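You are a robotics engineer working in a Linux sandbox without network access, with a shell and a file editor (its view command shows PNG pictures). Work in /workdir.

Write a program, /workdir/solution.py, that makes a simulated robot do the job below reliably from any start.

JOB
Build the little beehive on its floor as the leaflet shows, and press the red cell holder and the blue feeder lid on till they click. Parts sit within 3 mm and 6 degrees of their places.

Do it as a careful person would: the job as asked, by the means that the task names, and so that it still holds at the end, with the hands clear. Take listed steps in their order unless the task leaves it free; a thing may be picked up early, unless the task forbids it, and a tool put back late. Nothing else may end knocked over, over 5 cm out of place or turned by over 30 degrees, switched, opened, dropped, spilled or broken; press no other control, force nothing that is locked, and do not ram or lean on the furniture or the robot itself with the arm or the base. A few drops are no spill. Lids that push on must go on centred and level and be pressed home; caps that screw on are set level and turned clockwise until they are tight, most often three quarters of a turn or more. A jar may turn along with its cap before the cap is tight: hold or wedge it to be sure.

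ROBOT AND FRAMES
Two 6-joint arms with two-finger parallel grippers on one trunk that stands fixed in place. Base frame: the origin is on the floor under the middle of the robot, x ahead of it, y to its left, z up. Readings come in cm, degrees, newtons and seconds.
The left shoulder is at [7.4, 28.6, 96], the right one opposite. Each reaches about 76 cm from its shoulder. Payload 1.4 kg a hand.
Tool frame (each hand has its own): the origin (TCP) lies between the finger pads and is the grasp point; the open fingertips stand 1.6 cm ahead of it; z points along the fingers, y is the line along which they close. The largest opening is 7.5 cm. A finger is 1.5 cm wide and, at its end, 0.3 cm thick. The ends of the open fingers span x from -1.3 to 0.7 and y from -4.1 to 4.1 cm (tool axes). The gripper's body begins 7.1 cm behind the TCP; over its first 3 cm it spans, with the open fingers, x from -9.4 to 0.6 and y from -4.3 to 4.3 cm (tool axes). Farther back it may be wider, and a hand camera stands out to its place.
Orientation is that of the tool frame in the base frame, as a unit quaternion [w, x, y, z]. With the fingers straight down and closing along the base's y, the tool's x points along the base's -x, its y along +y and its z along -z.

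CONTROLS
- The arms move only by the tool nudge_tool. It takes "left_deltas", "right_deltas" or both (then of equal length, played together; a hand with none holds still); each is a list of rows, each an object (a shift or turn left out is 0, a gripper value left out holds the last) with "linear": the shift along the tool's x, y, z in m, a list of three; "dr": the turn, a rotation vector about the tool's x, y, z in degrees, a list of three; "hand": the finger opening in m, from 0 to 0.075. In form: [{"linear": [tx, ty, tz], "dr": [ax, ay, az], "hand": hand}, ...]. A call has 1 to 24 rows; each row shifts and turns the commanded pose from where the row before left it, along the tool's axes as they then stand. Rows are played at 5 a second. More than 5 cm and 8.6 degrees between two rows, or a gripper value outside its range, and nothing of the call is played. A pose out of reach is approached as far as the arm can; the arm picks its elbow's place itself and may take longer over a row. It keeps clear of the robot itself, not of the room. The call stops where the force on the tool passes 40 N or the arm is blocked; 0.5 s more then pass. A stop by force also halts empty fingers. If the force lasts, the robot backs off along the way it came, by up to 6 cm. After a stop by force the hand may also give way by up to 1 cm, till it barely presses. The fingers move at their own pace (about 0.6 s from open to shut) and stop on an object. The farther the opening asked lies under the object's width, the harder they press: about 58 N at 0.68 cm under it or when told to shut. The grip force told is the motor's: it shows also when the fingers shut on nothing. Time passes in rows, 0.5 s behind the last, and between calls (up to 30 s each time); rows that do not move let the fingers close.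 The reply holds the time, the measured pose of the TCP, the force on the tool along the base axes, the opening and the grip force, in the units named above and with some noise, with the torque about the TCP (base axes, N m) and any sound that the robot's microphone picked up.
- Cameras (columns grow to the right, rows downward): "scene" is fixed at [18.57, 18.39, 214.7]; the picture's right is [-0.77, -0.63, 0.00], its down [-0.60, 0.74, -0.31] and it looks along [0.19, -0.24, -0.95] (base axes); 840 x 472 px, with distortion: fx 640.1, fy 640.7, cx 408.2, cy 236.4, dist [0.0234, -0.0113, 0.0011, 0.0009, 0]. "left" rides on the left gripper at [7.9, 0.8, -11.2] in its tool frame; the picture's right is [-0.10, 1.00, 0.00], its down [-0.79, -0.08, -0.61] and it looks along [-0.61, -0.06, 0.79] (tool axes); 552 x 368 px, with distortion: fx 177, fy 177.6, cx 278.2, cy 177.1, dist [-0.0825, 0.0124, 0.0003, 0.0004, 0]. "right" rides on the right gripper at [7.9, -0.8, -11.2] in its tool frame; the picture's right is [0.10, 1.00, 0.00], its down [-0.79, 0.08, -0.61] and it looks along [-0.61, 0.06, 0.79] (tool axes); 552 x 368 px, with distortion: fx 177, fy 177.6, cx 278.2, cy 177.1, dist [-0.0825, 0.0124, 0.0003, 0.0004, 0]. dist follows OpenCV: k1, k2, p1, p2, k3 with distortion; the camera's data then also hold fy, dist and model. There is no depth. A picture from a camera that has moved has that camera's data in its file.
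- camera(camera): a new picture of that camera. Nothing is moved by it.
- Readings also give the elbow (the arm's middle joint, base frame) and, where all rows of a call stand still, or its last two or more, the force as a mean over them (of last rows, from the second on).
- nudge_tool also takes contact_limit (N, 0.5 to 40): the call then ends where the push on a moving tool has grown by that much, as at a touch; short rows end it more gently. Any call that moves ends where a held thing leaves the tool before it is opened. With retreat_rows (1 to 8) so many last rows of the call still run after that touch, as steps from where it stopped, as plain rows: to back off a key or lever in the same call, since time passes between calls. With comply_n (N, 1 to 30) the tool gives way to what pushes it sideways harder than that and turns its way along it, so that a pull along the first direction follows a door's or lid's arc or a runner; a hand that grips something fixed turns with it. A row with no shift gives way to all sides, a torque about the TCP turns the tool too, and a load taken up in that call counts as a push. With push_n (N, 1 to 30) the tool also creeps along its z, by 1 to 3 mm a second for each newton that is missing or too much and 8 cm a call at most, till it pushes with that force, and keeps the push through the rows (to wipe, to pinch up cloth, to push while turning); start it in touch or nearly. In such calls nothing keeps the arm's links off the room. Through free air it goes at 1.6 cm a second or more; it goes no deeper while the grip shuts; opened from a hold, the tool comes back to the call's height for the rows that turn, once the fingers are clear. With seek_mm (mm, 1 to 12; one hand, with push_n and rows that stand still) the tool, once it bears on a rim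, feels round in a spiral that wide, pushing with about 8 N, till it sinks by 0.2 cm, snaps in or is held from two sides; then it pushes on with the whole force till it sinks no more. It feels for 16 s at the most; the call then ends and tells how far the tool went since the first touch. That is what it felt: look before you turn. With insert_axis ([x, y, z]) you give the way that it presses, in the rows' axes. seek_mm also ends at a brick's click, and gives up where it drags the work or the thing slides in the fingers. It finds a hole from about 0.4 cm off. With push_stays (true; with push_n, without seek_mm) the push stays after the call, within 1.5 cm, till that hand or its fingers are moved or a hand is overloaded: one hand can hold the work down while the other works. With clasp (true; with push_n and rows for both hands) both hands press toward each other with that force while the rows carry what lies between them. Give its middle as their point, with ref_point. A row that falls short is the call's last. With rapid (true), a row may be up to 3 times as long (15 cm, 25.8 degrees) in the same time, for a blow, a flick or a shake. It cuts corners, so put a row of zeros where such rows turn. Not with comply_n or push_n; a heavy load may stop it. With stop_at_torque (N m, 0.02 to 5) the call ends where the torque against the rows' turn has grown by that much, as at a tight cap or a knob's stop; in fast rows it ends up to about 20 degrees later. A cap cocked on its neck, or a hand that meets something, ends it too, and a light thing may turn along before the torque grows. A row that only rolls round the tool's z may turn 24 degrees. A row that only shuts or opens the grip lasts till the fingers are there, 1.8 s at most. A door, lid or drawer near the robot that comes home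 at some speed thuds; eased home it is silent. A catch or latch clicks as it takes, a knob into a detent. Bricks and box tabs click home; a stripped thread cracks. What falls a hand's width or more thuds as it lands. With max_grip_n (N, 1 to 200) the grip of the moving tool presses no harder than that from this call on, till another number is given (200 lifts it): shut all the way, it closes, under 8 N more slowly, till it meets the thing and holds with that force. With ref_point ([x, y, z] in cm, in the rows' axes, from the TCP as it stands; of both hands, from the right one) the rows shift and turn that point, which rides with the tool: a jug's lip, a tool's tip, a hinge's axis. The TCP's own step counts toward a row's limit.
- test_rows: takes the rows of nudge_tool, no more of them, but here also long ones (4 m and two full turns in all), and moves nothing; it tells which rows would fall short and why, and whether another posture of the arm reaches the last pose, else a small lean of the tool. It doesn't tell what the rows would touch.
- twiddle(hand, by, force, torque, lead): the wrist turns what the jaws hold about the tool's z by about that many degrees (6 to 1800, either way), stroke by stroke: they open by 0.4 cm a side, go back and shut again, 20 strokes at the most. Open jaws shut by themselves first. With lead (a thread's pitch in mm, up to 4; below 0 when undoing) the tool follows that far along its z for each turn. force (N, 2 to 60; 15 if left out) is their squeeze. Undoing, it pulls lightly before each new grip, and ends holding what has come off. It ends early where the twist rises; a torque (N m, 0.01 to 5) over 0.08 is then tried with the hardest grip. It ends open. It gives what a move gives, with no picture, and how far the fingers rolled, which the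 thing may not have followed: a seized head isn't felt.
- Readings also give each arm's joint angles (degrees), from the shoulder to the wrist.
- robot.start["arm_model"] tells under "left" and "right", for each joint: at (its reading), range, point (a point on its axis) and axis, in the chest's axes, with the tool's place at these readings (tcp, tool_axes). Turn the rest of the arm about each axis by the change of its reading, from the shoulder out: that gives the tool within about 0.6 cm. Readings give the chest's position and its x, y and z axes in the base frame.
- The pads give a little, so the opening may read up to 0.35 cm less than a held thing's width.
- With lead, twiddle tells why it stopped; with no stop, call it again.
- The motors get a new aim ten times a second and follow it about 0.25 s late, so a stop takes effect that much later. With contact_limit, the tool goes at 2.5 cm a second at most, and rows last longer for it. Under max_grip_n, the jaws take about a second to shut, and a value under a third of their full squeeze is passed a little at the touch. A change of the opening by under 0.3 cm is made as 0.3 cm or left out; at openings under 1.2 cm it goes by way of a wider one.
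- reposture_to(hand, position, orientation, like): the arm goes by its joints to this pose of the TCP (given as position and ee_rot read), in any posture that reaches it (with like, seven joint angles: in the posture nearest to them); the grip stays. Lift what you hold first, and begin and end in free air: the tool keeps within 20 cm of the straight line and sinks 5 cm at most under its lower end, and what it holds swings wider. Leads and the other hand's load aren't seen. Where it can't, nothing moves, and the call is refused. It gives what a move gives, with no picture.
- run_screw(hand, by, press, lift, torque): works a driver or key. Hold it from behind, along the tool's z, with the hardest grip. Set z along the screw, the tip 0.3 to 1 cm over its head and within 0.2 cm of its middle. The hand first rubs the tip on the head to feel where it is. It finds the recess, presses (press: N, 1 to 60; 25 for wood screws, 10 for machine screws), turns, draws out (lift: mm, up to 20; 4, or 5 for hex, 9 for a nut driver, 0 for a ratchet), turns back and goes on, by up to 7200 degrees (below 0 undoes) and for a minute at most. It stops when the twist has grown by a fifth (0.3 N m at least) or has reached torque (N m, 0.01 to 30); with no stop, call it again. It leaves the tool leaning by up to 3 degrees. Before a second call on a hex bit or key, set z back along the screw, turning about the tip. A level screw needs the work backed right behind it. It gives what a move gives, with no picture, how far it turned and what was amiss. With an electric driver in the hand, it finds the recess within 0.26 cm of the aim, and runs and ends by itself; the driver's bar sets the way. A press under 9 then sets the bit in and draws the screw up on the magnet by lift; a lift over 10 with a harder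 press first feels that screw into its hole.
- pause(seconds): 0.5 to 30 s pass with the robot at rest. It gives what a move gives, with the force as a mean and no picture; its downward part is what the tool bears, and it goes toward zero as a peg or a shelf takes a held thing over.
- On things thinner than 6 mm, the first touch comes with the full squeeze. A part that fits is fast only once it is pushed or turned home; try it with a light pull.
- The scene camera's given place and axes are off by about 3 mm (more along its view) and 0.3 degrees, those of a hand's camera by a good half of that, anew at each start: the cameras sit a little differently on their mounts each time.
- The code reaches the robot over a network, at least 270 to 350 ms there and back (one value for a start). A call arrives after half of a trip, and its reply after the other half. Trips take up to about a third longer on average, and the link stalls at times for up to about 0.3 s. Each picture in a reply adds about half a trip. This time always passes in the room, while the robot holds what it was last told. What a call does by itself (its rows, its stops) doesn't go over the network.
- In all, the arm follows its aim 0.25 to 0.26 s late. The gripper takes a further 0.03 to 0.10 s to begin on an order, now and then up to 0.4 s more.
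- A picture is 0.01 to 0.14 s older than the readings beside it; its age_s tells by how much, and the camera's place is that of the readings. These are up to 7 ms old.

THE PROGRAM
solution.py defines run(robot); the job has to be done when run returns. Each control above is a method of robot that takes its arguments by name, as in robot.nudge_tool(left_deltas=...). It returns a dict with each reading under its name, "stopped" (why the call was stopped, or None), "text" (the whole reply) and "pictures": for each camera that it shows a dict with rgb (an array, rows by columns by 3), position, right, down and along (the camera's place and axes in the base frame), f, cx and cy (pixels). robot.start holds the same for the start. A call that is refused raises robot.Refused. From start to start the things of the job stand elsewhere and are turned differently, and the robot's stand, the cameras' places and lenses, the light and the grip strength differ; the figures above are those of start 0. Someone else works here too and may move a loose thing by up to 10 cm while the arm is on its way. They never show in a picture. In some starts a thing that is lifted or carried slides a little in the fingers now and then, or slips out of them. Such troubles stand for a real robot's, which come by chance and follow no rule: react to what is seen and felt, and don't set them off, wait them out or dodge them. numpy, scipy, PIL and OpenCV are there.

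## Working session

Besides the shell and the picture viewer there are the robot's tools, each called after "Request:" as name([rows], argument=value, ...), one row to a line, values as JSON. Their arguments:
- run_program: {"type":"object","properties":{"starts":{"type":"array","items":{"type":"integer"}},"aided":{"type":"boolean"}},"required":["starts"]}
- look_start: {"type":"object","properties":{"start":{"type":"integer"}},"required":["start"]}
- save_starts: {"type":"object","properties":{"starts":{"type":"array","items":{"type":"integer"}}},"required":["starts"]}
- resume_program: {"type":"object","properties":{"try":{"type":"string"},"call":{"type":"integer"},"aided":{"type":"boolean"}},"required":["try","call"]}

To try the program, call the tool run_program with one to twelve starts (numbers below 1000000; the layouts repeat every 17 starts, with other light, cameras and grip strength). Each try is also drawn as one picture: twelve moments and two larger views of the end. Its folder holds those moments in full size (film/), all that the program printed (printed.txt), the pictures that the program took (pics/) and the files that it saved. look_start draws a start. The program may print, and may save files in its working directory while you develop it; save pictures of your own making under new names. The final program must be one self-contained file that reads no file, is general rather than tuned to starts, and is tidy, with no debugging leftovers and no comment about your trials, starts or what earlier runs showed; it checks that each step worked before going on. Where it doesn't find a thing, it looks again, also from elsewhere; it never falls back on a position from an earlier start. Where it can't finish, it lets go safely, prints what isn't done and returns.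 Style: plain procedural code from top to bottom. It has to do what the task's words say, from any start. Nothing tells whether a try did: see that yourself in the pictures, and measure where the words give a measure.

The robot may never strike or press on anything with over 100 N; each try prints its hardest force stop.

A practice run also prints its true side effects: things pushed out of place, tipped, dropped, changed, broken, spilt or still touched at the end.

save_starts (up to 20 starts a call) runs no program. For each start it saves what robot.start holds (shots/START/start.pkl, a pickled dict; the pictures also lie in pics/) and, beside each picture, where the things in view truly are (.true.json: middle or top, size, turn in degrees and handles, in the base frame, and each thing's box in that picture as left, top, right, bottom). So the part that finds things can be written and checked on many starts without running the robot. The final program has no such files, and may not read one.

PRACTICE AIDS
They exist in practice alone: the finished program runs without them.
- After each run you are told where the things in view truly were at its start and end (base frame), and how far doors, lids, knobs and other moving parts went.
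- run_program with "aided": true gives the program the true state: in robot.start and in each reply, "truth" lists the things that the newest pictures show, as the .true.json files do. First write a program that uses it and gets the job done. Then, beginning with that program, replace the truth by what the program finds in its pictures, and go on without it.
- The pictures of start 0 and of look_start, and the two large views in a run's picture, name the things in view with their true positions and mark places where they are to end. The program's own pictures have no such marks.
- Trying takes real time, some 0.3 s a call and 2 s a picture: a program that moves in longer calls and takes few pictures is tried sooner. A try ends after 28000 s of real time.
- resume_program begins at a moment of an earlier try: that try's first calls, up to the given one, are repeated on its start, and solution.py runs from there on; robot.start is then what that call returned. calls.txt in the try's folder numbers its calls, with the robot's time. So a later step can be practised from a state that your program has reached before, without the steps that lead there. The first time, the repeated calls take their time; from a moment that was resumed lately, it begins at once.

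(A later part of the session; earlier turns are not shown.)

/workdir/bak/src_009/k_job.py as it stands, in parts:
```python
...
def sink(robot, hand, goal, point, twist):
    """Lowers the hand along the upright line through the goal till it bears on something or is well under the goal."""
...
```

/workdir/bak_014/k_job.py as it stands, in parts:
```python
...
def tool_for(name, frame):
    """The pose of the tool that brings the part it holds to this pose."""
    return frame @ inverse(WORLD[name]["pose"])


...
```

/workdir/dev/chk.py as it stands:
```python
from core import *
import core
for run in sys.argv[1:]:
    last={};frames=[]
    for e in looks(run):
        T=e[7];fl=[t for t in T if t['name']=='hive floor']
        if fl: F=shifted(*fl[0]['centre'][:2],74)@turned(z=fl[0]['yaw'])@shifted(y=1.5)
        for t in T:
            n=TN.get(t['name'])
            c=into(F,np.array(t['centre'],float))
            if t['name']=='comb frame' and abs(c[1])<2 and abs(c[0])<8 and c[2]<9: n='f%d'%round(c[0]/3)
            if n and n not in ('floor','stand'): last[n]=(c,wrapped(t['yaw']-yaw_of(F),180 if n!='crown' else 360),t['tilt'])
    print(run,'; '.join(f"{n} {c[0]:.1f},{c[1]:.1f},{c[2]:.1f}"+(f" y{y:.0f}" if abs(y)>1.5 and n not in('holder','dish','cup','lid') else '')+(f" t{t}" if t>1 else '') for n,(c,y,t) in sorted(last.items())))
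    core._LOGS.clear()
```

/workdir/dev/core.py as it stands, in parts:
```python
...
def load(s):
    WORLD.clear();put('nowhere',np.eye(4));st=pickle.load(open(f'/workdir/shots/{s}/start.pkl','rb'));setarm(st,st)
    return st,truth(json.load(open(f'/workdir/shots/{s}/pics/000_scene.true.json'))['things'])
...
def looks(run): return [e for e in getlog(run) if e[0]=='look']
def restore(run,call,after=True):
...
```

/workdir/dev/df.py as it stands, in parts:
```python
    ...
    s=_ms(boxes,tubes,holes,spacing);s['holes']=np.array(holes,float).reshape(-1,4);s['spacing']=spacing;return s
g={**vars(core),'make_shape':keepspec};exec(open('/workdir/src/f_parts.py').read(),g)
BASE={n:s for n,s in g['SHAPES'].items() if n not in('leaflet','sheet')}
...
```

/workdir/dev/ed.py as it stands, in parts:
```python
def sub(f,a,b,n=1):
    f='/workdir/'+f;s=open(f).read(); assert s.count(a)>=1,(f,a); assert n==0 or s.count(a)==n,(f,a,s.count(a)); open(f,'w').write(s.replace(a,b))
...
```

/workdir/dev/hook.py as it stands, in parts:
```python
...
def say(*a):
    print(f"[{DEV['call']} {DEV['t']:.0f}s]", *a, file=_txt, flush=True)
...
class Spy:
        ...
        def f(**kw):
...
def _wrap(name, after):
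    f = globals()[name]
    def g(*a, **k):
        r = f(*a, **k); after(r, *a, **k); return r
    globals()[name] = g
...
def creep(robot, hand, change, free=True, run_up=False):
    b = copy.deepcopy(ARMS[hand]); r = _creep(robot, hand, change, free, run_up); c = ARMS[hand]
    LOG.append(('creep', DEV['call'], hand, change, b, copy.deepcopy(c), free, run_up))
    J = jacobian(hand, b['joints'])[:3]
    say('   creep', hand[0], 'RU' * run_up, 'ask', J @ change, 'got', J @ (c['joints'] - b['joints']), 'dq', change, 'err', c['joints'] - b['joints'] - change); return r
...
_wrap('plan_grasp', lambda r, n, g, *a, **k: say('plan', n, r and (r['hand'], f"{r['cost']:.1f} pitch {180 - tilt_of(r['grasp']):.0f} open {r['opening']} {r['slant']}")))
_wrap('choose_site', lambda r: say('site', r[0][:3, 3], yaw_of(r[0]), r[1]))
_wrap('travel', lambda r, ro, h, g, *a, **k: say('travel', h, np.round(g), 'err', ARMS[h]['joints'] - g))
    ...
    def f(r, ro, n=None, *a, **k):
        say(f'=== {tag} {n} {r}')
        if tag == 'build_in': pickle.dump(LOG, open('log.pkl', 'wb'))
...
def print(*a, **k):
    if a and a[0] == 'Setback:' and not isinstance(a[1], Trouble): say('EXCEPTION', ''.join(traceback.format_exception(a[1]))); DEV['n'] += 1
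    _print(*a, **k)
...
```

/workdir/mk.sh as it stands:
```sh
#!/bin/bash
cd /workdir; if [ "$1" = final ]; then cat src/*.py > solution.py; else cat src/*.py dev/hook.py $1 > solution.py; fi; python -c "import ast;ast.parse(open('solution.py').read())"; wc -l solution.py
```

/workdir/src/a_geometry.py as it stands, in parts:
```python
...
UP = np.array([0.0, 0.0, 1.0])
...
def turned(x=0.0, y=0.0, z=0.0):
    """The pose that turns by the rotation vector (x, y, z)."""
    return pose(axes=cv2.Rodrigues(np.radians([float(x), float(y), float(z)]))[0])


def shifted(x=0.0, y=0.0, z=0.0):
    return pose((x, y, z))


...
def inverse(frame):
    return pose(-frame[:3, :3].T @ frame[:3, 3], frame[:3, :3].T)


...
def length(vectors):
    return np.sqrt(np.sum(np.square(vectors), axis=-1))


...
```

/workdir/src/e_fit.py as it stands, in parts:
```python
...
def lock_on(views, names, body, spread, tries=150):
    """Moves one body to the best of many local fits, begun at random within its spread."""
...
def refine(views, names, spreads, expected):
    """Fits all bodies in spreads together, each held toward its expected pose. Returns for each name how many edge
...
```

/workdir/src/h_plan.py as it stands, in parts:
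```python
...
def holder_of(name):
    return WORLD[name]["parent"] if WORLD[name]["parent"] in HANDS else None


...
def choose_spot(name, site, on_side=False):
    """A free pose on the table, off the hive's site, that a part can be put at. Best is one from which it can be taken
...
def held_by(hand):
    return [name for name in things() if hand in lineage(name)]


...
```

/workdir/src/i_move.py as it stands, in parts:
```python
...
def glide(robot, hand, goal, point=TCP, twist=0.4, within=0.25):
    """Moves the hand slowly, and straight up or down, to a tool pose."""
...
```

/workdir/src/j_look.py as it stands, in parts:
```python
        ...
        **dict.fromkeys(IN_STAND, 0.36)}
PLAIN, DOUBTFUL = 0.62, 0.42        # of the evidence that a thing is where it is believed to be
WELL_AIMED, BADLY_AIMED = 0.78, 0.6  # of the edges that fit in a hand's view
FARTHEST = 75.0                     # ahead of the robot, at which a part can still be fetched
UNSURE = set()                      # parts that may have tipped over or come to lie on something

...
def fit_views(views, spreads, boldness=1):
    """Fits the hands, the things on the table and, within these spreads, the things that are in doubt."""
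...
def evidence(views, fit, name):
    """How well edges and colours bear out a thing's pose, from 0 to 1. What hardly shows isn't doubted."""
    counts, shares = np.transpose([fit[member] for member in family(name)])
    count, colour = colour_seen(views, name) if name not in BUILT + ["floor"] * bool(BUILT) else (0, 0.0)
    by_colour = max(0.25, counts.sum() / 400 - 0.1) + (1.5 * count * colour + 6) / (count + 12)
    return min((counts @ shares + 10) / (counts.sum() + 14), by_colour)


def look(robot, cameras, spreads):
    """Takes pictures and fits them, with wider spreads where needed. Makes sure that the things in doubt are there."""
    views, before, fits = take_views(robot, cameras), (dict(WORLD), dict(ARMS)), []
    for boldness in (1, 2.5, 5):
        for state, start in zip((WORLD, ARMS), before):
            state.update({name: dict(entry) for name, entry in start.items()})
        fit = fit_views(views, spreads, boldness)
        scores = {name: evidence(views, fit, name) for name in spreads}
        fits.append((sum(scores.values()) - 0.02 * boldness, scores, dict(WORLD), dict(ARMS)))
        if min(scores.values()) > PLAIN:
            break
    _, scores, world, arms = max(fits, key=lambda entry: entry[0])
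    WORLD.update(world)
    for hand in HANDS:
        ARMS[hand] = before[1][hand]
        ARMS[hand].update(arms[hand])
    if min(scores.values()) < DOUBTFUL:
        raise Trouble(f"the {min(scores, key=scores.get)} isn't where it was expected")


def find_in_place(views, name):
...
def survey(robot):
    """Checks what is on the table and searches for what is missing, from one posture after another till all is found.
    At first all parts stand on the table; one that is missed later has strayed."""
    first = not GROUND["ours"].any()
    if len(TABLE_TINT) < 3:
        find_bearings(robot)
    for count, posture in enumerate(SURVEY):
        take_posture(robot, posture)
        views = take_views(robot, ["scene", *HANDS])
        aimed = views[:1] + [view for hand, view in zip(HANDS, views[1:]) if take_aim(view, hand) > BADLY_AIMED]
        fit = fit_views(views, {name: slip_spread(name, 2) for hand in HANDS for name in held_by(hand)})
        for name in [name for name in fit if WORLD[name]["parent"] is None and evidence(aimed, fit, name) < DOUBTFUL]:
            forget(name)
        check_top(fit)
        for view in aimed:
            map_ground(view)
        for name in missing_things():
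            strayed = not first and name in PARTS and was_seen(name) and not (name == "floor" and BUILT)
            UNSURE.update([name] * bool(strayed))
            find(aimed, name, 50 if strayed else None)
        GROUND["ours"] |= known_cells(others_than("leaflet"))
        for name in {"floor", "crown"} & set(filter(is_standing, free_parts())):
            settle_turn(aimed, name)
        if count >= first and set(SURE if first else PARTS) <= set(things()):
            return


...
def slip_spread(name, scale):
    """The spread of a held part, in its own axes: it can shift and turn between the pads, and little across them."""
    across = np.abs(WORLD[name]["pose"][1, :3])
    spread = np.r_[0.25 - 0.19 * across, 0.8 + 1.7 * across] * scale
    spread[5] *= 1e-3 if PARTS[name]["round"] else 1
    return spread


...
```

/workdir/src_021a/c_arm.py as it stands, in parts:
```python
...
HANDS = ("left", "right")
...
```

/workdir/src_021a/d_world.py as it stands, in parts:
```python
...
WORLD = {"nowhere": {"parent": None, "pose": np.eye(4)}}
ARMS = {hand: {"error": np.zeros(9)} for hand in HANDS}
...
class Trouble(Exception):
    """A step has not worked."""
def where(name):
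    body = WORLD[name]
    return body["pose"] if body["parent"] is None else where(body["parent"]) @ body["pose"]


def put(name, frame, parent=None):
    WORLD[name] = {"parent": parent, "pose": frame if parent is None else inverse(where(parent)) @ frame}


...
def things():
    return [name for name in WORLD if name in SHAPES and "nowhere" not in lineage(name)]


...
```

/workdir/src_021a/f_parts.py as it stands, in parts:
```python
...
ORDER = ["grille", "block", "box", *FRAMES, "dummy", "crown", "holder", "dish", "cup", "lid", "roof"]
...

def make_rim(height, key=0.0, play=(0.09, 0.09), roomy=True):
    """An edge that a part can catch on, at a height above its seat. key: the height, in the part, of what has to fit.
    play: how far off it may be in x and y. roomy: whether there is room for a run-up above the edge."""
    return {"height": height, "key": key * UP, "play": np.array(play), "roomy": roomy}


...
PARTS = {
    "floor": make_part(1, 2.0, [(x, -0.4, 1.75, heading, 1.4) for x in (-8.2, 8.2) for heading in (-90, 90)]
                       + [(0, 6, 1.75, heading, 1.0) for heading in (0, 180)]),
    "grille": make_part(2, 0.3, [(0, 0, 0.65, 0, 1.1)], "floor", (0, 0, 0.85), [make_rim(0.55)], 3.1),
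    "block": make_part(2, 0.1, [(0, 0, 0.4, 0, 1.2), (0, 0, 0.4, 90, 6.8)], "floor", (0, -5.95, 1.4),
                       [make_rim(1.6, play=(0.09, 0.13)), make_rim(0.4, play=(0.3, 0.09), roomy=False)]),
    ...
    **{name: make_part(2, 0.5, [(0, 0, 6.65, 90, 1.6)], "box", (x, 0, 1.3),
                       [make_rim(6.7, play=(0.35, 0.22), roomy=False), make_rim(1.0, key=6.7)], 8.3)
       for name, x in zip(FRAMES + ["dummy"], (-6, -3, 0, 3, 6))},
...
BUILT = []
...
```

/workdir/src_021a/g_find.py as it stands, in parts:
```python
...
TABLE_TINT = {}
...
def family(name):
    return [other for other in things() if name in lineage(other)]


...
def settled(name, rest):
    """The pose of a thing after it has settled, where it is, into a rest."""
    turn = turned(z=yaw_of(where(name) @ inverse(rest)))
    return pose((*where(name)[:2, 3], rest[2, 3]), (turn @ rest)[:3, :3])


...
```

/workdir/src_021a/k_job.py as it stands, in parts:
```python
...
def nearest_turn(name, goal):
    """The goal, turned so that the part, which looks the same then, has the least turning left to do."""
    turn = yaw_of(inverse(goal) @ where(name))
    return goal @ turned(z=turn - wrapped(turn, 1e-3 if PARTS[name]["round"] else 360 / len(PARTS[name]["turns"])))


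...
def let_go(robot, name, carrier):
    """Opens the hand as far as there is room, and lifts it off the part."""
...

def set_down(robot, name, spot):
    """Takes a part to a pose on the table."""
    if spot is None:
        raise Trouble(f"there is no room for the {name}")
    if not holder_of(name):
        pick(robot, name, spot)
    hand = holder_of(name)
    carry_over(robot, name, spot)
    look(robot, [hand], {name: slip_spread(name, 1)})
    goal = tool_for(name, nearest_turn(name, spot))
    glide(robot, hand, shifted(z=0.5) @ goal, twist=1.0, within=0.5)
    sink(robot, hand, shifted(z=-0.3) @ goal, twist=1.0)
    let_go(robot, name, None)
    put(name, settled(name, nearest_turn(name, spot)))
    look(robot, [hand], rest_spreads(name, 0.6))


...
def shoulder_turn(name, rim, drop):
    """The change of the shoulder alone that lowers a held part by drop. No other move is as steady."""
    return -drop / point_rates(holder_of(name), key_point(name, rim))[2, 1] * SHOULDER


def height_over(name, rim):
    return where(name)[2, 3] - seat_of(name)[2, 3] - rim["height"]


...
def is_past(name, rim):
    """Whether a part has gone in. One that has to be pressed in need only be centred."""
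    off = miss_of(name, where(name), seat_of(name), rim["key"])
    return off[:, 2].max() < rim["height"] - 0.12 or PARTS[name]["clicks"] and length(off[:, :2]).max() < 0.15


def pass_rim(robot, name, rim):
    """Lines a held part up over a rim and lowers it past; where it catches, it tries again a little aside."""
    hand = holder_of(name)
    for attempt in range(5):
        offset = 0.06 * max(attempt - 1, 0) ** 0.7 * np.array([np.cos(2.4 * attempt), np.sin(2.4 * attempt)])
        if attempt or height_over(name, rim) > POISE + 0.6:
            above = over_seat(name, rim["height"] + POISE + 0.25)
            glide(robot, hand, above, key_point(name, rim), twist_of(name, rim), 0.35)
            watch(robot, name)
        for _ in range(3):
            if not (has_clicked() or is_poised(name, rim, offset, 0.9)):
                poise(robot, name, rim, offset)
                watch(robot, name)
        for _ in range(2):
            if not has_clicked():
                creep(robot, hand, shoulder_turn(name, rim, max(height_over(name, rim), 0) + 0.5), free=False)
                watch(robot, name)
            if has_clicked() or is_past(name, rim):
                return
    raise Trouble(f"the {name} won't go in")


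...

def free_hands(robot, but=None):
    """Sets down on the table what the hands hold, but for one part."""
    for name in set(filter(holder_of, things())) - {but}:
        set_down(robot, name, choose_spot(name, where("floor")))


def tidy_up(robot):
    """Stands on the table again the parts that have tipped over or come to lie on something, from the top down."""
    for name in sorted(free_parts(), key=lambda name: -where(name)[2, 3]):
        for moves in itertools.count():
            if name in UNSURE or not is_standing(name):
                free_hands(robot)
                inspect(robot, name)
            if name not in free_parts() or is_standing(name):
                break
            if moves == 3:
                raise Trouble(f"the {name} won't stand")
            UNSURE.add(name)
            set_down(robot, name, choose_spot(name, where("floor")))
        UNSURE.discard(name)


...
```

View /workdir/v/s.png

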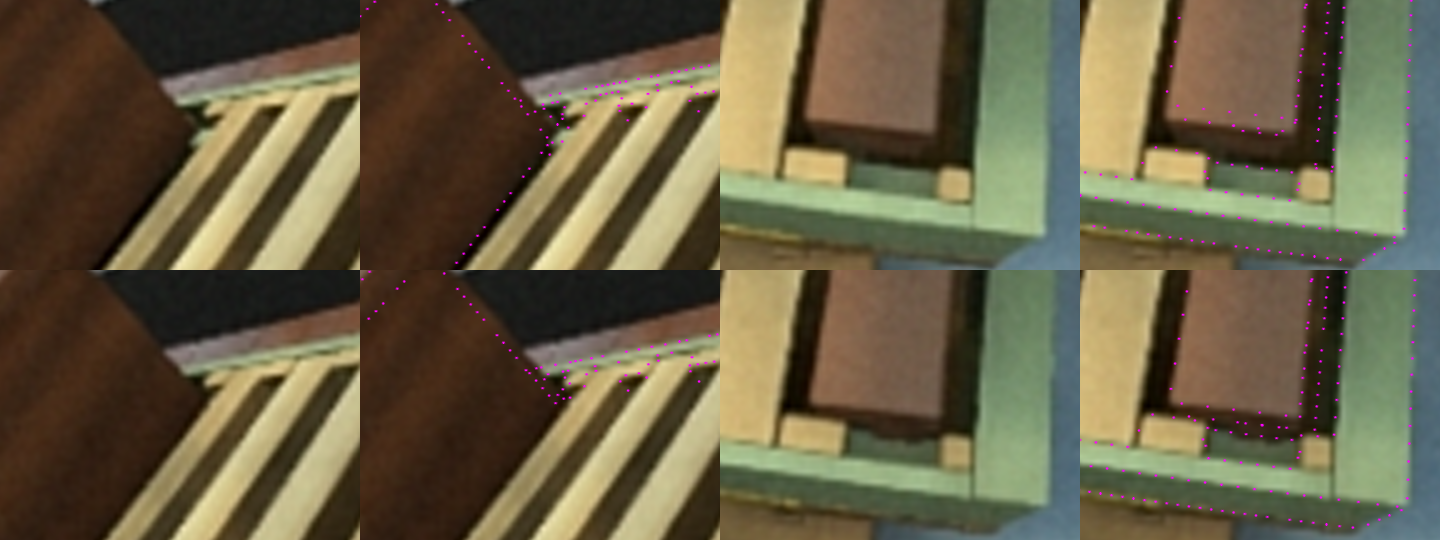

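```bash
cd /workdir/dev && python - <<'E'
from ed import *
F='src/j_look.py'
sub(F,'def look(robot, cameras, spreads):','''def find_swing(views, name):
    """Searches how far a held part has swung about the line between the pads, and puts it so if that fits clearly
    better. Returns the angle."""
    hand, now, spread, swings = holder_of(name), where(name), slip_spread(name, 1), []
    pads = where(hand) @ shifted(z=0.9)
    for angle in range(-50, 51, 5):
        put(name, pads @ turned(y=angle) @ inverse(pads) @ now, hand)
        lock_on(views, family(name), name, spread, 40)
        fit = refine(views, family(name), {name: spread}, {name: WORLD[name]["pose"]})
        by_chance = (angle != 0) * (0.03 + 1.2 / np.sqrt(fit[name][0] + 1))
        swings.append((evidence(views, fit, name) - by_chance, angle, where(name)))
    _, angle, frame = max(swings, key=lambda swing: swing[0])
    put(name, frame if angle else now, hand)
    return angle


def look(robot, cameras, spreads):''')
E
cat > /tmp/sw.py <<'E'
import sys;sys.path.insert(0,'/workdir/dev')
import core
from core import *
G=core.__dict__;e0=G['evidence'];S=[]
def ev(v,f,n): x=e0(v,f,n);S.append((x,f[n][0]));return x
G['evidence']=ev
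def test(tag,v,n):
    S.clear();t=time.process_time();a=find_swing(v,n);s=np.array(S);k=int(np.argmax(s[:,0]-9*(np.abs(np.arange(21)-10)<2)))
    print(tag,n,len(v),'angle',a,f'at0 {s[10,0]:.2f} n{s[10,1]:.0f} far {s[k,0]:.2f} n{s[k,1]:.0f} @{5*k-50} {time.process_time()-t:.1f}s',flush=True)
if sys.argv[1]=='37':
    TABLE_TINT.update(pickle.load(open('/tmp/s37.pkl','rb'))[3]);BUILT[:]=ORDER[:7]
    for k in ('518','521','543','549','553'):
        v,W,A=pickle.load(open(f'/tmp/s37_{k}.pkl','rb'));WORLD.clear();WORLD.update(W);ARMS.update(A);test(k,v,'dummy')
        if k=='553': WORLD.update(W);test(k,v[1:],'dummy')
else:
    for run in sys.argv[1:]:
        c=[]
        for e in looks(run):
            for n in e[5]:
                if n in PARTS and e[4][0][n]['parent'] in HANDS and e[8]==1: c.append((e[6][n][1],e[1],n))
        print(run,len(c),'looks; share<.7:',sum(x[0]<.7 for x in c),'<.62:',sum(x[0]<.62 for x in c))
        for sh,call,n in sorted(c)[:9]:
            v,e=restore(run,call);test(f'{run[-2:]} {call} sh{sh:.2f}',v,n)
E
export OMP_NUM_THREADS=1 OPENBLAS_NUM_THREADS=1; python /tmp/sw.py 37 2>&1 | tail; (python /tmp/sw.py 020_start18 020_start32 > /tmp/a1 2>&1 &  python /tmp/sw.py 020_start23 020_start25 > /tmp/a2 2>&1; wait); cat /tmp/a1 /tmp/a2 | tail -42
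```

```text
518 dummy 2 angle 0 at0 0.78 n267 far 0.62 n188 @-50 1.1s
521 dummy 2 angle 0 at0 0.74 n229 far 0.63 n237 @-10 0.9s
543 dummy 2 angle 30 at0 0.69 n75 far 0.91 n130 @30 0.6s
549 dummy 2 angle 30 at0 0.52 n269 far 0.81 n286 @30 1.1s
553 dummy 2 angle 25 at0 0.60 n203 far 0.78 n262 @25 1.1s
553 dummy 1 angle 25 at0 0.62 n70 far 0.89 n126 @25 0.6s
020_start18 115 looks; share<.7: 1 <.62: 0
18 245 sh0.69 box 2 angle 0 at0 0.69 n1099 far 0.47 n1000 @10 2.5s
18 70 sh0.73 holder 1 angle 0 at0 0.79 n70 far 0.81 n71 @10 0.5s
18 781 sh0.74 lid 2 angle 0 at0 0.74 n338 far 0.72 n336 @10 1.4s
18 774 sh0.75 lid 2 angle 0 at0 0.76 n337 far 0.71 n346 @10 1.3s
18 563 sh0.75 dummy 2 angle 0 at0 0.73 n272 far 0.56 n281 @-10 1.1s
18 777 sh0.76 lid 2 angle 0 at0 0.78 n339 far 0.77 n344 @10 1.4s
18 94 sh0.76 floor 1 angle 0 at0 0.77 n601 far 0.75 n262 @25 1.7s
18 784 sh0.77 lid 2 angle 0 at0 0.76 n331 far 0.76 n335 @10 1.3s
18 560 sh0.77 dummy 2 angle 0 at0 0.77 n280 far 0.59 n280 @10 1.1s
020_start32 122 looks; share<.7: 5 <.62: 1
32 850 sh0.46 roof 1 angle 0 at0 0.52 n204 far 0.59 n280 @-20 1.5s
32 866 sh0.66 roof 2 angle 0 at0 0.67 n598 far 0.41 n626 @10 2.0s
32 877 sh0.67 roof 2 angle 0 at0 0.69 n588 far 0.46 n502 @10 2.2s
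32 862 sh0.67 roof 2 angle 0 at0 0.67 n586 far 0.42 n615 @-10 2.1s
32 857 sh0.70 roof 2 angle 0 at0 0.72 n592 far 0.41 n563 @-10 2.2s
32 803 sh0.71 lid 2 angle 0 at0 0.72 n361 far 0.72 n374 @-10 1.2s
32 871 sh0.72 roof 2 angle 0 at0 0.71 n588 far 0.43 n592 @-10 2.0s
32 880 sh0.72 roof 2 angle 0 at0 0.72 n562 far 0.47 n596 @-10 2.1s
32 759 sh0.75 lid 2 angle 0 at0 0.74 n390 far 0.78 n388 @-10 1.2s
020_start23 137 looks; share<.7: 1 <.62: 0
23 156 sh0.68 grille 2 angle 0 at0 0.70 n244 far 0.64 n177 @40 1.2s
23 164 sh0.70 grille 2 angle 0 at0 0.70 n247 far 0.62 n229 @-10 1.1s
23 872 sh0.71 lid 2 angle 0 at0 0.72 n331 far 0.70 n334 @15 1.3s
23 761 sh0.73 holder 2 angle 0 at0 0.76 n107 far 0.66 n98 @-35 0.9s
23 869 sh0.73 lid 2 angle 0 at0 0.75 n324 far 0.71 n331 @10 1.3s
23 748 sh0.73 holder 2 angle 0 at0 0.72 n109 far 0.84 n95 @10 0.9s
23 46 sh0.73 dish 1 angle 0 at0 0.74 n389 far 0.74 n389 @10 0.8s
23 826 sh0.74 cup 2 angle 0 at0 0.75 n104 far 0.84 n94 @-15 0.8s
23 160 sh0.74 grille 2 angle 0 at0 0.73 n233 far 0.73 n243 @10 1.0s
020_start25 138 looks; share<.7: 3 <.62: 0
25 530 sh0.68 dummy 2 angle 0 at0 0.70 n239 far 0.59 n227 @-10 1.0s
25 893 sh0.69 roof 1 angle 0 at0 0.70 n277 far 0.45 n197 @25 1.5s
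25 909 sh0.70 roof 2 angle 0 at0 0.73 n609 far 0.48 n539 @10 2.1s
25 527 sh0.71 dummy 2 angle 0 at0 0.73 n276 far 0.56 n257 @-10 1.0s
25 833 sh0.73 lid 2 angle 0 at0 0.72 n342 far 0.72 n342 @10 1.2s
25 920 sh0.73 roof 2 angle 0 at0 0.73 n603 far 0.50 n478 @15 2.1s
25 752 sh0.74 dish 2 angle 0 at0 0.76 n407 far 0.75 n399 @-10 1.3s
25 757 sh0.74 dish 2 angle 0 at0 0.74 n409 far 0.75 n410 @-10 1.3s
25 923 sh0.74 roof 2 angle 0 at0 0.73 n580 far 0.51 n496 @10 2.2s
```

```bash
cd /workdir/dev && python - <<'E'
from ed import *
F='src/j_look.py'
sub(F,'''        ARMS[hand].update(arms[hand])
    if min''','''        ARMS[hand].update(arms[hand])
    for name in filter(holder_of, spreads):
        if scores[name] < STEADY and find_swing(views, name):
            raise Trouble(f"the {name} has swung in the fingers")
    if min''')
sub(F,'PLAIN, DOUBTFUL = 0.62, 0.42        # of the evidence that a thing is where it is believed to be\n','STEADY, PLAIN, DOUBTFUL = 0.71, 0.62, 0.42      # of the evidence that a thing is where it is believed to be\n')
sub(F,"WELL_AIMED, BADLY_AIMED = 0.78, 0.6  # of","WELL_AIMED, BADLY_AIMED = 0.77, 0.6             # of")
sub(F,"FARTHEST = 75.0                     # ","FARTHEST = 75.0                                 # ")
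sub(F,"UNSURE = set()                      # ","UNSURE = set()                                  # ")
sub(F,'''        fit = fit_views(views, {name: slip_spread(name, 2) for hand in HANDS for name in held_by(hand)})
''','''        for name in filter(holder_of, things()):
            find_swing(views, name)
        fit = fit_views(views, {name: slip_spread(name, 2) for name in filter(holder_of, things())})
''')
F='src/f_parts.py'
sub(F,'''def make_rim(height, key=0.0, play=(0.09, 0.09), roomy=True):
    """An edge that a part can catch on, at a height above its seat. key: the height, in the part, of what has to fit.
    play: how far off it may be in x and y. roomy: whether there is room for a run-up above the edge."""
    return {"height": height, "key": key * UP, "play": np.array(play), "roomy": roomy}''','''def make_rim(height, key=0.0, play=(0.09, 0.09), roomy=True, depth=0.12):
    """An edge that a part can catch on, at a height above its seat. key: the height, in the part, of what has to fit.
    play: how far off it may be in x and y. roomy: whether there is room for a run-up above the edge. depth: how far
    under the edge the part is safely in."""
    return {"height": height, "key": key * UP, "play": np.array(play), "roomy": roomy, "depth": depth}''')
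sub(F,"[make_rim(6.7, play=(0.35, 0.22), roomy=False), make_rim(1.0, key=6.7)], 8.3)","[make_rim(6.7, play=(0.35, 0.22), roomy=False, depth=0.45), make_rim(1.0, key=6.7)], 8.3)")
F='src/k_job.py'
sub(F,'''    return off[:, 2].max() < rim["height"] - 0.12 or PARTS[name]["clicks"] and length(off[:, :2]).max() < 0.15''','''    return off[:, 2].max() < rim["height"] - rim["depth"] or PARTS[name]["clicks"] and length(off[:, :2]).max() < 0.15''')
sub(F,'''                creep(robot, hand, shoulder_turn(name, rim, max(height_over(name, rim), 0) + 0.5), free=False)
''','''                drop = max(height_over(name, rim) + rim["depth"], 0.12) + 0.38
                creep(robot, hand, shoulder_turn(name, rim, drop), free=False)
''')
sub(F,'''def set_down(robot, name, spot):
    """Takes a part to a pose on the table."""''','''def set_down(robot, name, spot, by_feel=False):
    """Takes a part to a pose on the table; by feel, it lets go wherever the part comes to bear."""''')
sub(F,'''    look(robot, [hand], {name: slip_spread(name, 1)})
    goal = tool_for(name, nearest_turn(name, spot))
    glide(robot, hand, shifted(z=0.5) @ goal, twist=1.0, within=0.5)
''','''    if not by_feel:
        look(robot, [hand], {name: slip_spread(name, 1)})
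    goal = tool_for(name, nearest_turn(name, spot))
    if not by_feel:
        glide(robot, hand, shifted(z=0.5) @ goal, twist=1.0, within=0.5)
''')
sub(F,'''def free_hands(robot, but=None):
    """Sets down on the table what the hands hold, but for one part."""
    for name in set(filter(holder_of, things())) - {but}:
        set_down(robot, name, choose_spot(name, where("floor")))''','''def free_hands(robot, but=None, by_feel=False):
    """Sets down on the table what the hands hold, but for one part."""
    for name in set(filter(holder_of, things())) - {but}:
        set_down(robot, name, choose_spot(name, where("floor")), by_feel)''')
sub(F,'''                free_hands(robot)
            for hand in HANDS:
                park''','''                free_hands(robot, by_feel=attempt > 0)
            for hand in HANDS:
                park''')
sub(F,'''    if not by_feel:
        look(robot, [hand], {name: slip_spread(name, 1)})
    goal = tool_for(name, nearest_turn(name, spot))
    if not by_feel:
        glide(robot, hand, shifted(z=0.5) @ goal, twist=1.0, within=0.5)
    sink(robot, hand, shifted(z=-0.3) @ goal, twist=1.0)
    let_go(robot, name, None)
    put(name, settled(name, nearest_turn(name, spot)))
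''','''    spot = nearest_turn(name, spot)
    if not by_feel:
        look(robot, [hand], {name: slip_spread(name, 1)})
        glide(robot, hand, shifted(z=0.5) @ tool_for(name, spot), twist=1.0, within=0.5)
    sink(robot, hand, shifted(z=-0.3) @ tool_for(name, spot), twist=1.0)
    let_go(robot, name, None)
    put(name, settled(name, nearest_turn(name, spot)))
''')
sub('dev/hook.py',"_wrap('choose_site'","_wrap('find_swing', lambda r, v, n: say('swing', n, r))\n_wrap('take_aim', lambda r, v, h: say('aim', h, f'{r:.2f}'))\n_wrap('choose_site'")
E
cd /workdir; grep -n "def nearest_turn" -A5 src/k_job.py | head -8; for r in 020_start18 020_start23 020_start25 020_start32; do grep -h "MISS" runs/$r/trace.txt | grep -o "\(frame [1-4]\|dummy\) n[^|]*" | awk '{gsub(/[\[\]]/," "); print}' | awk '{for(i=1;i<=NF;i++) if($i=="MISS") {z=$(i+3); if (z<6.7 && z>4) printf "%s/%s ", $(i+2), z}}'; echo; done
```

```text
42:def nearest_turn(name, goal):
43-    """The goal, turned so that the part, which looks the same then, has the least turning left to do."""
44-    turn = yaw_of(inverse(goal) @ where(name))
45-    return goal @ turned(z=turn - wrapped(turn, 1e-3 if PARTS[name]["round"] else 360 / len(PARTS[name]["turns"])))
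46-
47-
0.03/5.56 -0.08/5.96 -0.01/6.52 -0./6.16 0.17/5.63 0.08/6.15 
-0.08/5.75 -0.08/6.23 -0.04/5.89 -0.06/6.15 -0.13/6.03 -0.08/6.28 -0.07/6.54 -0.1/6.36 
0.03/5.71 -0.03/6.02 0.09/6.19 0.18/6.56 -0.08/5.75 -0.01/5.77 
0.11/6.14 0.14/6.57 0.07/6.2 0.09/6.32 0.15/6.25 0./6.14 
```

```bash
cd /workdir && echo "DEV['max'] = 30" > dev/e12.py && ./mk.sh final && python dev/lint.py && ./mk.sh dev/e12.py && cp -r src src_024 && cd dev && export OMP_NUM_THREADS=1 && python rs2.py 023_start26 5 2>&1 | tail -2
```

```text
2290 solution.py
unused top []
long []
2385 solution.py
26 5 [4 ['roof']] l80 r82 roof/3:0.16 l82 r82 roof/3:0.17 l82 r87  [] err 0.8  30s
```

Request:
run_program(starts=[37,26,30,31,33,49,17,24], aided=true)

```text
start 37: the program ran to its end; ended at 1640 s after 802 calls; force stops 0; side effects: none; picture: runs/025_start37/film.png
truly, at the start (base frame, cm): hive floor middle [49.0, -6.6, 75.9], turned -100.0 degrees; floor grille middle [27.0, 2.4, 74.8], turned 169.0 degrees; entrance block middle [37.0, 2.1, 74.8], turned -94.0 degrees; brood box middle [50.5, -31.7, 78.9], turned 74.0 degrees; comb frame middle [31.7, -20.5, 79.0], turned -85.0 degrees; comb frame middle [32.0, -23.9, 79.0], turned -85.0 degrees; comb frame middle [32.6, -30.7, 79.0], turned -85.0 degrees; comb frame middle [32.9, -34.0, 79.0], turned -85.0 degrees; dummy board middle [32.3, -27.3, 79.0], turned -85.0 degrees; crown board middle [31.6, 17.7, 75.2], turned -92.0 degrees; feeder dish middle [24.4, -8.9, 75.5], turned -137.0 degrees; feeder cup middle [51.7, 10.5, 74.9], turned -137.0 degrees; hive roof middle [50.4, 25.4, 77.9], turned -1.0 degrees; queen cell holder middle [32.1, -9.6, 75.0], turned 164.0 degrees; feeder lid middle [32.4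, 35.4, 74.9], turned 58.0 degrees; frame stand middle [32.3, -27.3, 78.1], turned -85.0 degrees
truly, at the end (base frame, cm): hive floor middle [33.0, -5.2, 75.9], turned -90.0 degrees; entrance block middle [28.5, -5.1, 76.2], turned -90.0 degrees; brood box middle [34.5, -5.2, 81.9], turned 90.0 degrees; hive roof middle [34.4, -5.2, 89.3], turned -91.0 degrees; frame stand middle [32.3, -27.3, 78.1], turned -85.0 degrees; float middle [29.0, 47.0, 75.1], turned -90.0 degrees; bowl hood middle [29.0, 56.5, 77.4], turned -90.0 degrees; cream spout middle [45.9, 48.5, 76.2], turned -90.0 degrees
built 14 cpu 244

start 26: the program ran to its end; ended at 1686 s after 831 calls; force stops 0; side effects: none; picture: runs/025_start26/film.png
truly, at the start (base frame, cm): hive floor middle [48.3, -5.9, 75.9], turned -80.0 degrees; floor grille middle [33.7, -0.9, 74.8], turned -87.0 degrees; entrance block middle [64.3, -10.5, 74.8], turned -94.0 degrees; brood box middle [56.3, -27.5, 78.9], turned 2.0 degrees; comb frame middle [38.4, -23.1, 79.0], turned -88.0 degrees; comb frame middle [38.5, -26.5, 79.0], turned -88.0 degrees; comb frame middle [38.7, -33.3, 79.0], turned -88.0 degrees; comb frame middle [38.8, -36.7, 79.0], turned -88.0 degrees; dummy board middle [38.6, -29.9, 79.0], turned -88.0 degrees; crown board middle [36.0, 15.3, 75.2], turned 6.0 degrees; feeder dish middle [29.9, -14.6, 75.5], turned -111.0 degrees; feeder cup middle [49.0, -38.3, 74.9], turned 155.0 degrees; hive roof middle [54.9, 20.6, 77.9], turned -89.0 degrees; queen cell holder middle [28.3, -31.2, 75.0], turned -65.0 degrees; feeder lid middle [37.6, 36.8, 74.9], turned 120.0 degrees; frame stand middle [38.6, -29.9, 78.1], turned -88.0 degrees
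truly, at the end (base frame, cm): hive floor middle [38.1, -6.0, 75.9], turned 0.0 degrees; entrance block middle [38.0, -10.5, 76.2], turned 180.0 degrees; brood box middle [38.1, -4.5, 81.9], turned 0.0 degrees; hive roof middle [38.2, -4.4, 89.3], turned 0.0 degrees; frame stand middle [38.6, -29.9, 78.1], turned -88.0 degrees; float middle [34.0, 47.0, 75.1], turned -90.0 degrees; bowl hood middle [34.0, 56.5, 77.4], turned -90.0 degrees; cream spout middle [51.5, 49.0, 76.2], turned -89.0 degrees
built 14 cpu 236

start 30: the program ran to its end; ended at 1622 s after 822 calls; force stops 0; side effects: none; picture: runs/025_start30/film.png
truly, at the start (base frame, cm): hive floor middle [46.6, -11.6, 75.9], turned 96.0 degrees; floor grille middle [26.5, 0.4, 74.8], turned 99.0 degrees; entrance block middle [45.4, 6.7, 74.8], turned -106.0 degrees; brood box middle [53.9, -38.1, 78.9], turned 90.0 degrees; comb frame middle [35.2, -29.1, 79.0], turned -95.0 degrees; comb frame middle [35.0, -32.5, 79.0], turned -95.0 degrees; comb frame middle [34.4, -39.3, 79.0], turned -95.0 degrees; comb frame middle [34.2, -42.7, 79.0], turned -95.0 degrees; dummy board middle [34.7, -35.9, 79.0], turned -95.0 degrees; crown board middle [30.2, 17.4, 75.2], turned -101.0 degrees; feeder dish middle [28.6, -18.1, 75.5], turned 129.0 degrees; feeder cup middle [45.9, -24.6, 74.9], turned -103.0 degrees; hive roof middle [59.8, 23.4, 77.9], turned -176.0 degrees; queen cell holder middle [59.9, -20.2, 75.0], turned -121.0 degrees; feeder lid middle [54.4, 8.1, 74.9], turned -128.0 degrees; frame stand middle [34.7, -35.9, 78.1], turned -95.0 degrees
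truly, at the end (base frame, cm): hive floor middle [37.4, -10.0, 75.9], turned -30.0 degrees; entrance block middle [35.2, -13.9, 76.2], turned 150.0 degrees; brood box middle [38.3, -8.7, 81.9], turned 150.0 degrees; hive roof middle [38.2, -8.5, 89.3], turned 150.0 degrees; frame stand middle [34.7, -35.9, 78.1], turned -95.0 degrees; float middle [29.0, 42.0, 75.1], turned -90.0 degrees; bowl hood middle [29.0, 51.5, 77.4], turned -90.0 degrees; cream spout middle [46.4, 44.0, 76.2], turned -90.0 degrees; bowl base middle [29.0, 62.5, 78.6], turned -90.0 degrees
Setback: the roof doesn't sit right
built 14 cpu 240

start 31: the program ran to its end; ended at 1752 s after 858 calls; force stops 0; side effects: none; picture: runs/025_start31/film.png
truly, at the start (base frame, cm): hive floor middle [53.1, -9.3, 75.9], turned -180.0 degrees; floor grille middle [25.7, 0.5, 74.8], turned -84.0 degrees; entrance block middle [39.3, 0.7, 74.8], turned 152.0 degrees; brood box middle [52.4, -31.1, 78.9], turned 28.0 degrees; comb frame middle [30.9, -22.1, 79.0], turned -86.0 degrees; comb frame middle [31.1, -25.5, 79.0], turned -86.0 degrees; comb frame middle [31.6, -32.3, 79.0], turned -86.0 degrees; comb frame middle [31.9, -35.7, 79.0], turned -86.0 degrees; dummy board middle [31.4, -28.9, 79.0], turned -86.0 degrees; crown board middle [30.9, 20.3, 75.2], turned -92.0 degrees; feeder dish middle [23.3, -13.9, 75.5], turned 148.0 degrees; feeder cup middle [59.1, 4.4, 74.9], turned -111.0 degrees; hive roof middle [51.6, 22.2, 77.9], turned -131.0 degrees; queen cell holder middle [34.4, -12.7, 75.0], turned 15.0 degrees; feeder lid middle [32.8, 35.9, 74.9], turned -10.0 degrees; frame stand middle [31.4, -28.9, 78.1], turned -86.0 degrees
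truly, at the end (base frame, cm): hive floor middle [33.9, -4.6, 75.9], turned -45.0 degrees; entrance block middle [30.6, -7.7, 76.2], turned 135.0 degrees; brood box middle [34.9, -3.6, 81.9], turned 135.0 degrees; hive roof middle [34.9, -3.5, 89.3], turned 134.0 degrees; frame stand middle [31.4, -28.9, 78.1], turned -86.0 degrees; float middle [29.0, 47.0, 75.1], turned -90.0 degrees; bowl hood middle [29.0, 56.5, 77.4], turned -90.0 degrees; cream spout middle [46.4, 49.0, 76.2], turned -90.0 degrees
Setback: the right arm was hindered
Setback: the right arm was hindered
Setback: the right arm was hindered
built 14 cpu 260

start 33: the program ran to its end; ended at 1924 s after 896 calls; force stops 0; side effects: none; picture: runs/025_start33/film.png
truly, at the start (base frame, cm): hive floor middle [62.4, -8.9, 75.9], turned 11.0 degrees; floor grille middle [36.8, 0.9, 74.8], turned -89.0 degrees; entrance block middle [45.9, -4.5, 74.8], turned -116.0 degrees; brood box middle [64.8, -30.6, 78.9], turned -83.0 degrees; comb frame middle [42.0, -23.5, 79.0], turned -84.0 degrees; comb frame middle [42.4, -26.8, 79.0], turned -84.0 degrees; comb frame middle [43.1, -33.6, 79.0], turned -84.0 degrees; comb frame middle [43.5, -37.0, 79.0], turned -84.0 degrees; dummy board middle [42.8, -30.2, 79.0], turned -84.0 degrees; crown board middle [40.5, 17.8, 75.2], turned 83.0 degrees; feeder dish middle [38.0, -14.0, 75.5], turned -69.0 degrees; feeder cup middle [32.1, -32.8, 74.9], turned 71.0 degrees; hive roof middle [60.4, 10.8, 77.9], turned 180.0 degrees; queen cell holder middle [47.9, -16.4, 75.0], turned -180.0 degrees; feeder lid middle [44.8, 35.5, 74.9], turned -97.0 degrees; frame stand middle [42.8, -30.2, 78.1], turned -84.0 degrees
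truly, at the end (base frame, cm): hive floor middle [39.8, -6.4, 75.9], turned 90.0 degrees; brood box middle [38.3, -6.4, 81.9], turned -90.0 degrees; comb frame middle [38.3, -12.3, 82.1], turned -90.0 degrees; comb frame middle [38.3, -9.3, 82.1], turned -90.0 degrees; comb frame middle [38.3, -6.3, 82.1], turned -90.0 degrees; comb frame middle [38.3, -3.3, 82.1], turned -90.0 degrees; dummy board middle [38.3, -0.4, 82.1], turned -90.0 degrees; crown board middle [41.4, -40.0, 80.6], turned 10.0 degrees; feeder dish middle [34.5, 33.6, 75.5], turned 85.0 degrees; feeder cup middle [32.1, -32.8, 74.9], turned 71.0 degrees; hive roof middle [60.4, 10.8, 77.9], turned 180.0 degrees; queen cell holder middle [45.4, -39.2, 78.0], turned 158.0 degrees; feeder lid middle [44.8, 35.5, 74.9], turned -97.0 degrees; frame stand middle [42.5, -30.4, 78.1], turned -85.0 degrees; float middle [39.0, 47.0, 75.1], turned -90.0 degrees; bowl hood middle [39.0, 56.5, 77.4], turned -90.0 degrees
Setback: the holder has swung in the fingers
Setback: the holder doesn't sit right
Setback: the crown isn't where it was expected
Setback: the crown can't be found
Setback: the crown can't be found
Setback: the crown can't be found
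Setback: the crown can't be found
Setback: the crown can't be found
Setback: the right hand is blocked
Setback: the holder isn't where it was expected
Not done: crown, holder, dish, cup, lid, roof
built 8 cpu 431

start 49: the program ran to its end; ended at 2036 s after 1020 calls; force stops 0; side effects: none; picture: runs/025_start49/film.png
truly, at the start (base frame, cm): hive floor middle [62.7, -12.4, 75.9], turned -178.0 degrees; floor grille middle [42.8, -1.9, 74.8], turned -81.0 degrees; entrance block middle [52.5, 1.0, 74.8], turned -2.0 degrees; brood box middle [62.3, -33.4, 78.9], turned -87.0 degrees; comb frame middle [44.1, -26.6, 79.0], turned -88.0 degrees; comb frame middle [44.2, -30.0, 79.0], turned -88.0 degrees; comb frame middle [44.4, -36.8, 79.0], turned -88.0 degrees; comb frame middle [44.5, -40.2, 79.0], turned -88.0 degrees; dummy board middle [44.3, -33.4, 79.0], turned -88.0 degrees; crown board middle [46.2, 16.8, 75.2], turned -86.0 degrees; feeder dish middle [42.2, -19.6, 75.5], turned -102.0 degrees; feeder cup middle [49.5, -18.6, 74.9], turned -81.0 degrees; hive roof middle [66.7, 15.2, 77.9], turned -102.0 degrees; queen cell holder middle [49.8, -10.5, 75.0], turned -115.0 degrees; feeder lid middle [44.5, 32.0, 74.9], turned 134.0 degrees; frame stand middle [44.3, -33.4, 78.1], turned -88.0 degrees
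truly, at the end (base frame, cm): hive floor middle [46.2, -4.4, 75.9], turned -180.0 degrees; entrance block middle [46.2, 0.1, 76.2], turned 1.0 degrees; brood box middle [46.2, -5.8, 81.9], turned 0.0 degrees; hive roof middle [46.4, -5.7, 89.3], turned 0.0 degrees; frame stand middle [44.4, -33.4, 78.1], turned -88.0 degrees; float middle [44.0, 42.0, 75.1], turned -90.0 degrees; bowl hood middle [44.0, 51.5, 77.4], turned -90.0 degrees
Setback: the box isn't where it was expected
Setback: the right hand is blocked
Setback: the lid doesn't sit right
Setback: the fingers missed the roof
Setback: the fingers missed the roof
Setback: the roof has swung in the fingers
Setback: the roof doesn't sit right
built 14 cpu 298

start 17: the program ran to its end; ended at 1610 s after 808 calls; force stops 0; side effects: none; picture: runs/025_start17/film.png
truly, at the start (base frame, cm): hive floor middle [57.9, -14.2, 75.9], turned -86.0 degrees; floor grille middle [37.2, -5.5, 74.8], turned -95.0 degrees; entrance block middle [44.3, -15.2, 74.8], turned 51.0 degrees; brood box middle [64.3, -39.0, 78.9], turned 119.0 degrees; comb frame middle [40.5, -32.5, 79.0], turned -92.0 degrees; comb frame middle [40.4, -35.9, 79.0], turned -92.0 degrees; comb frame middle [40.1, -42.7, 79.0], turned -92.0 degrees; comb frame middle [40.0, -46.1, 79.0], turned -92.0 degrees; dummy board middle [40.3, -39.3, 79.0], turned -92.0 degrees; crown board middle [40.6, 11.2, 75.2], turned -85.0 degrees; feeder dish middle [36.3, -18.6, 75.5], turned -104.0 degrees; feeder cup middle [48.9, -26.9, 74.9], turned -166.0 degrees; hive roof middle [61.8, 12.2, 77.9], turned -170.0 degrees; queen cell holder middle [43.9, -23.3, 75.0], turned -117.0 degrees; feeder lid middle [52.8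, 28.3, 74.9], turned -175.0 degrees; frame stand middle [40.3, -39.3, 78.1], turned -92.0 degrees
truly, at the end (base frame, cm): hive floor middle [41.5, -9.5, 75.9], turned 0.0 degrees; entrance block middle [41.5, -14.0, 76.2], turned 0.0 degrees; brood box middle [41.6, -8.0, 81.9], turned -180.0 degrees; hive roof middle [41.5, -8.0, 89.3], turned 180.0 degrees; frame stand middle [40.3, -39.3, 78.1], turned -92.0 degrees; float middle [39.0, 37.0, 75.1], turned -90.0 degrees; cream spout middle [56.4, 39.0, 76.2], turned -90.0 degrees
Setback: the grille isn't where it was expected
built 14 cpu 253

start 24: the program ran to its end; ended at 1595 s after 769 calls; force stops 0; side effects: none; picture: runs/025_start24/film.png
truly, at the start (base frame, cm): hive floor middle [53.3, -12.8, 75.9], turned -171.0 degrees; floor grille middle [32.1, -7.6, 74.8], turned -83.0 degrees; entrance block middle [40.2, -6.6, 74.8], turned -90.0 degrees; brood box middle [62.3, -36.1, 78.9], turned 94.0 degrees; comb frame middle [45.1, -28.0, 79.0], turned -83.0 degrees; comb frame middle [45.6, -31.4, 79.0], turned -83.0 degrees; comb frame middle [46.4, -38.1, 79.0], turned -83.0 degrees; comb frame middle [46.8, -41.5, 79.0], turned -83.0 degrees; dummy board middle [46.0, -34.8, 79.0], turned -83.0 degrees; crown board middle [33.8, 11.4, 75.2], turned -87.0 degrees; feeder dish middle [28.1, -23.8, 75.5], turned -126.0 degrees; feeder cup middle [35.5, -20.0, 74.9], turned 94.0 degrees; hive roof middle [56.5, 11.3, 77.9], turned 93.0 degrees; queen cell holder middle [39.2, -13.7, 75.0], turned -99.0 degrees; feeder lid middle [35.2, 32.1, 74.9], turned -124.0 degrees; frame stand middle [46.0, -34.8, 78.1], turned -83.0 degrees
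truly, at the end (base frame, cm): hive floor middle [44.6, -10.4, 75.9], turned -45.0 degrees; entrance block middle [41.5, -13.5, 76.2], turned 136.0 degrees; brood box middle [45.7, -9.3, 81.9], turned 136.0 degrees; hive roof middle [45.7, -9.3, 89.3], turned 135.0 degrees; float middle [34.0, 42.0, 75.1], turned -90.0 degrees; bowl hood middle [34.0, 51.5, 77.4], turned -90.0 degrees; frame stand middle [46.0, -34.7, 78.1], turned -83.0 degrees; cream spout middle [51.4, 44.0, 76.2], turned -90.0 degrees; bowl base middle [34.0, 62.5, 78.6], turned -90.0 degrees
Setback: the lid isn't where it was expected
built 14 cpu 225
```

```bash
cd /workdir/dev && export OMP_NUM_THREADS=1 && python chk.py 025_start{37,26,30,31,49,17,24} 2>&1 | cut -c1-420; cd ..; for s in 30 31 33 49 17 24; do echo "-- $s"; grep "TROUBLE\|thud\|STOPPED\|swing .* -\?[1-9]" runs/025_start$s/trace.txt | cut -c1-130 | head -12; done
```

```text
025_start37 block -0.1,-6.0,2.2; box 0.0,0.0,7.9; crown -0.1,-0.1,13.2; cup -4.4,-0.2,14.0; dish -4.4,-0.2,13.7; dummy 5.9,-0.1,8.1; f-1 -3.1,0.1,8.1; f-2 -6.0,0.0,8.1; f0 -0.0,-0.1,8.1; f1 2.9,-0.1,8.1; grille 0.1,-0.0,1.6; holder 4.7,-0.2,13.1; lid -4.4,-0.2,15.7; roof -0.0,-0.1,15.3
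025_start26 block -0.1,-6.0,2.2; box 0.0,0.0,7.9; crown 0.0,0.0,13.2; cup -4.2,0.1,14.0; dish -4.2,0.0,13.7; dummy 6.0,0.0,8.1; f-1 -3.0,0.0,8.2; f-2 -5.9,0.0,8.1; f0 0.1,0.0,8.1; f1 3.0,0.0,8.2; grille -0.1,0.0,1.6; holder 4.8,0.0,13.1; lid -4.2,0.0,15.7; roof 0.1,0.1,15.3
025_start30 block 0.0,-6.0,2.2; box 0.1,0.1,7.9; crown 0.2,-0.0,13.2; cup -3.9,0.2,14.0; dish -4.0,0.0,13.7; dummy 6.0,0.1,8.1; f-1 -2.8,0.1,8.1; f-2 -5.8,0.1,8.1; f0 0.2,0.1,8.1; f1 3.0,0.0,8.1; grille 0.1,-0.1,1.6; holder 4.9,-0.0,13.2 t2; lid -4.0,0.0,15.7; roof -0.1,0.2,15.3
025_start31 block -0.1,-6.0,2.2; box -0.0,-0.1,7.9; crown -0.0,-0.1,13.2; cup -4.1,-0.1,14.0; dish -4.1,-0.1,13.7; dummy 5.9,-0.2,8.1; f-1 -3.0,-0.2,8.1; f-2 -5.9,-0.1,8.1; f0 -0.1,-0.2,8.1; f1 3.0,-0.0,8.1; grille -0.1,-0.0,1.6; holder 4.9,-0.2,13.1; lid -4.1,-0.1,15.7; roof -0.1,-0.0,15.3
025_start49 block -0.0,-6.0,2.2; box -0.0,-0.1,7.9; crown -0.1,-0.1,13.2; cup -4.4,-0.3,14.0; dish -4.4,-0.2,13.7; dummy 6.0,0.1,8.1; f-1 -3.0,0.0,8.1; f-2 -6.0,-0.2,8.1; f0 0.0,0.1,8.1; f1 3.0,0.1,8.1; grille 0.0,0.1,1.6; holder 4.7,-0.1,13.1; lid -4.4,-0.2,15.7; roof -0.2,-0.2,15.3
025_start17 block 0.0,-6.0,2.2; box 0.1,0.0,7.9; crown 0.0,0.0,13.2; cup -4.2,0.2,14.0; dish -4.2,0.1,13.7; dummy 6.0,0.1,8.1; f-1 -2.8,0.1,8.1; f-2 -5.8,0.1,8.1; f0 0.2,0.0,8.1; f1 3.1,0.1,8.1; grille 0.1,-0.1,1.6; holder 4.8,0.0,13.1; lid -4.2,0.1,15.7; roof 0.0,0.0,15.3
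025_start24 block -0.0,-5.9,2.2; box 0.0,0.1,7.9; crown -0.1,-0.0,13.2; cup -4.2,0.1,14.0; dish -4.2,0.1,13.7; dummy 5.9,0.2,8.1; f-1 -3.0,-0.1,8.1; f-2 -6.0,-0.0,8.1; f0 -0.1,0.1,8.1; f1 3.0,0.1,8.1; grille -0.1,-0.0,1.6; holder 4.7,-0.0,13.1; lid -4.2,0.1,15.7; roof 0.0,0.1,15.3
-- 30
[318 658s] swing frame 2 0
[760 1504s] TROUBLE the roof doesn't sit right
-- 31
[625 1270s] TROUBLE the right arm was hindered
[650 1323s] TROUBLE the right arm was hindered
[673 1374s] TROUBLE the right arm was hindered
-- 33
[642 1289s] swing holder -40
[642 1289s] TROUBLE the holder has swung in the fingers
[684 1377s] TROUBLE the holder doesn't sit right
[716 1448s] TROUBLE the crown isn't where it was expected
[750 1536s] TROUBLE the crown can't be found
[780 1617s] TROUBLE the crown can't be found
[810 1694s] TROUBLE the crown can't be found
[840 1772s] TROUBLE the crown can't be found
[870 1852s] TROUBLE the crown can't be found
[882 1894s] TROUBLE the right hand is blocked
[890 1912s] TROUBLE the holder isn't where it was expected
-- 49
[199 424s] TROUBLE the box isn't where it was expected
[662 1324s] TROUBLE the right hand is blocked
[787 1576s] STOPPED nudge_tool stopped in row 4 (left hand): the arm was blocked; the commanded pose is now the measured one
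[788 1576s] TROUBLE the left arm was hindered
[794 1584s] TROUBLE the lid doesn't sit right
[852 1696s] TROUBLE the fingers missed the roof
[873 1741s] TROUBLE the fingers missed the roof
[905 1807s] swing roof 5
[905 1807s] TROUBLE the roof has swung in the fingers
[957 1913s] TROUBLE the roof doesn't sit right
-- 17
[22 61s] TROUBLE the grille isn't where it was expected
-- 24
[647 1336s] TROUBLE the lid isn't where it was expected
```

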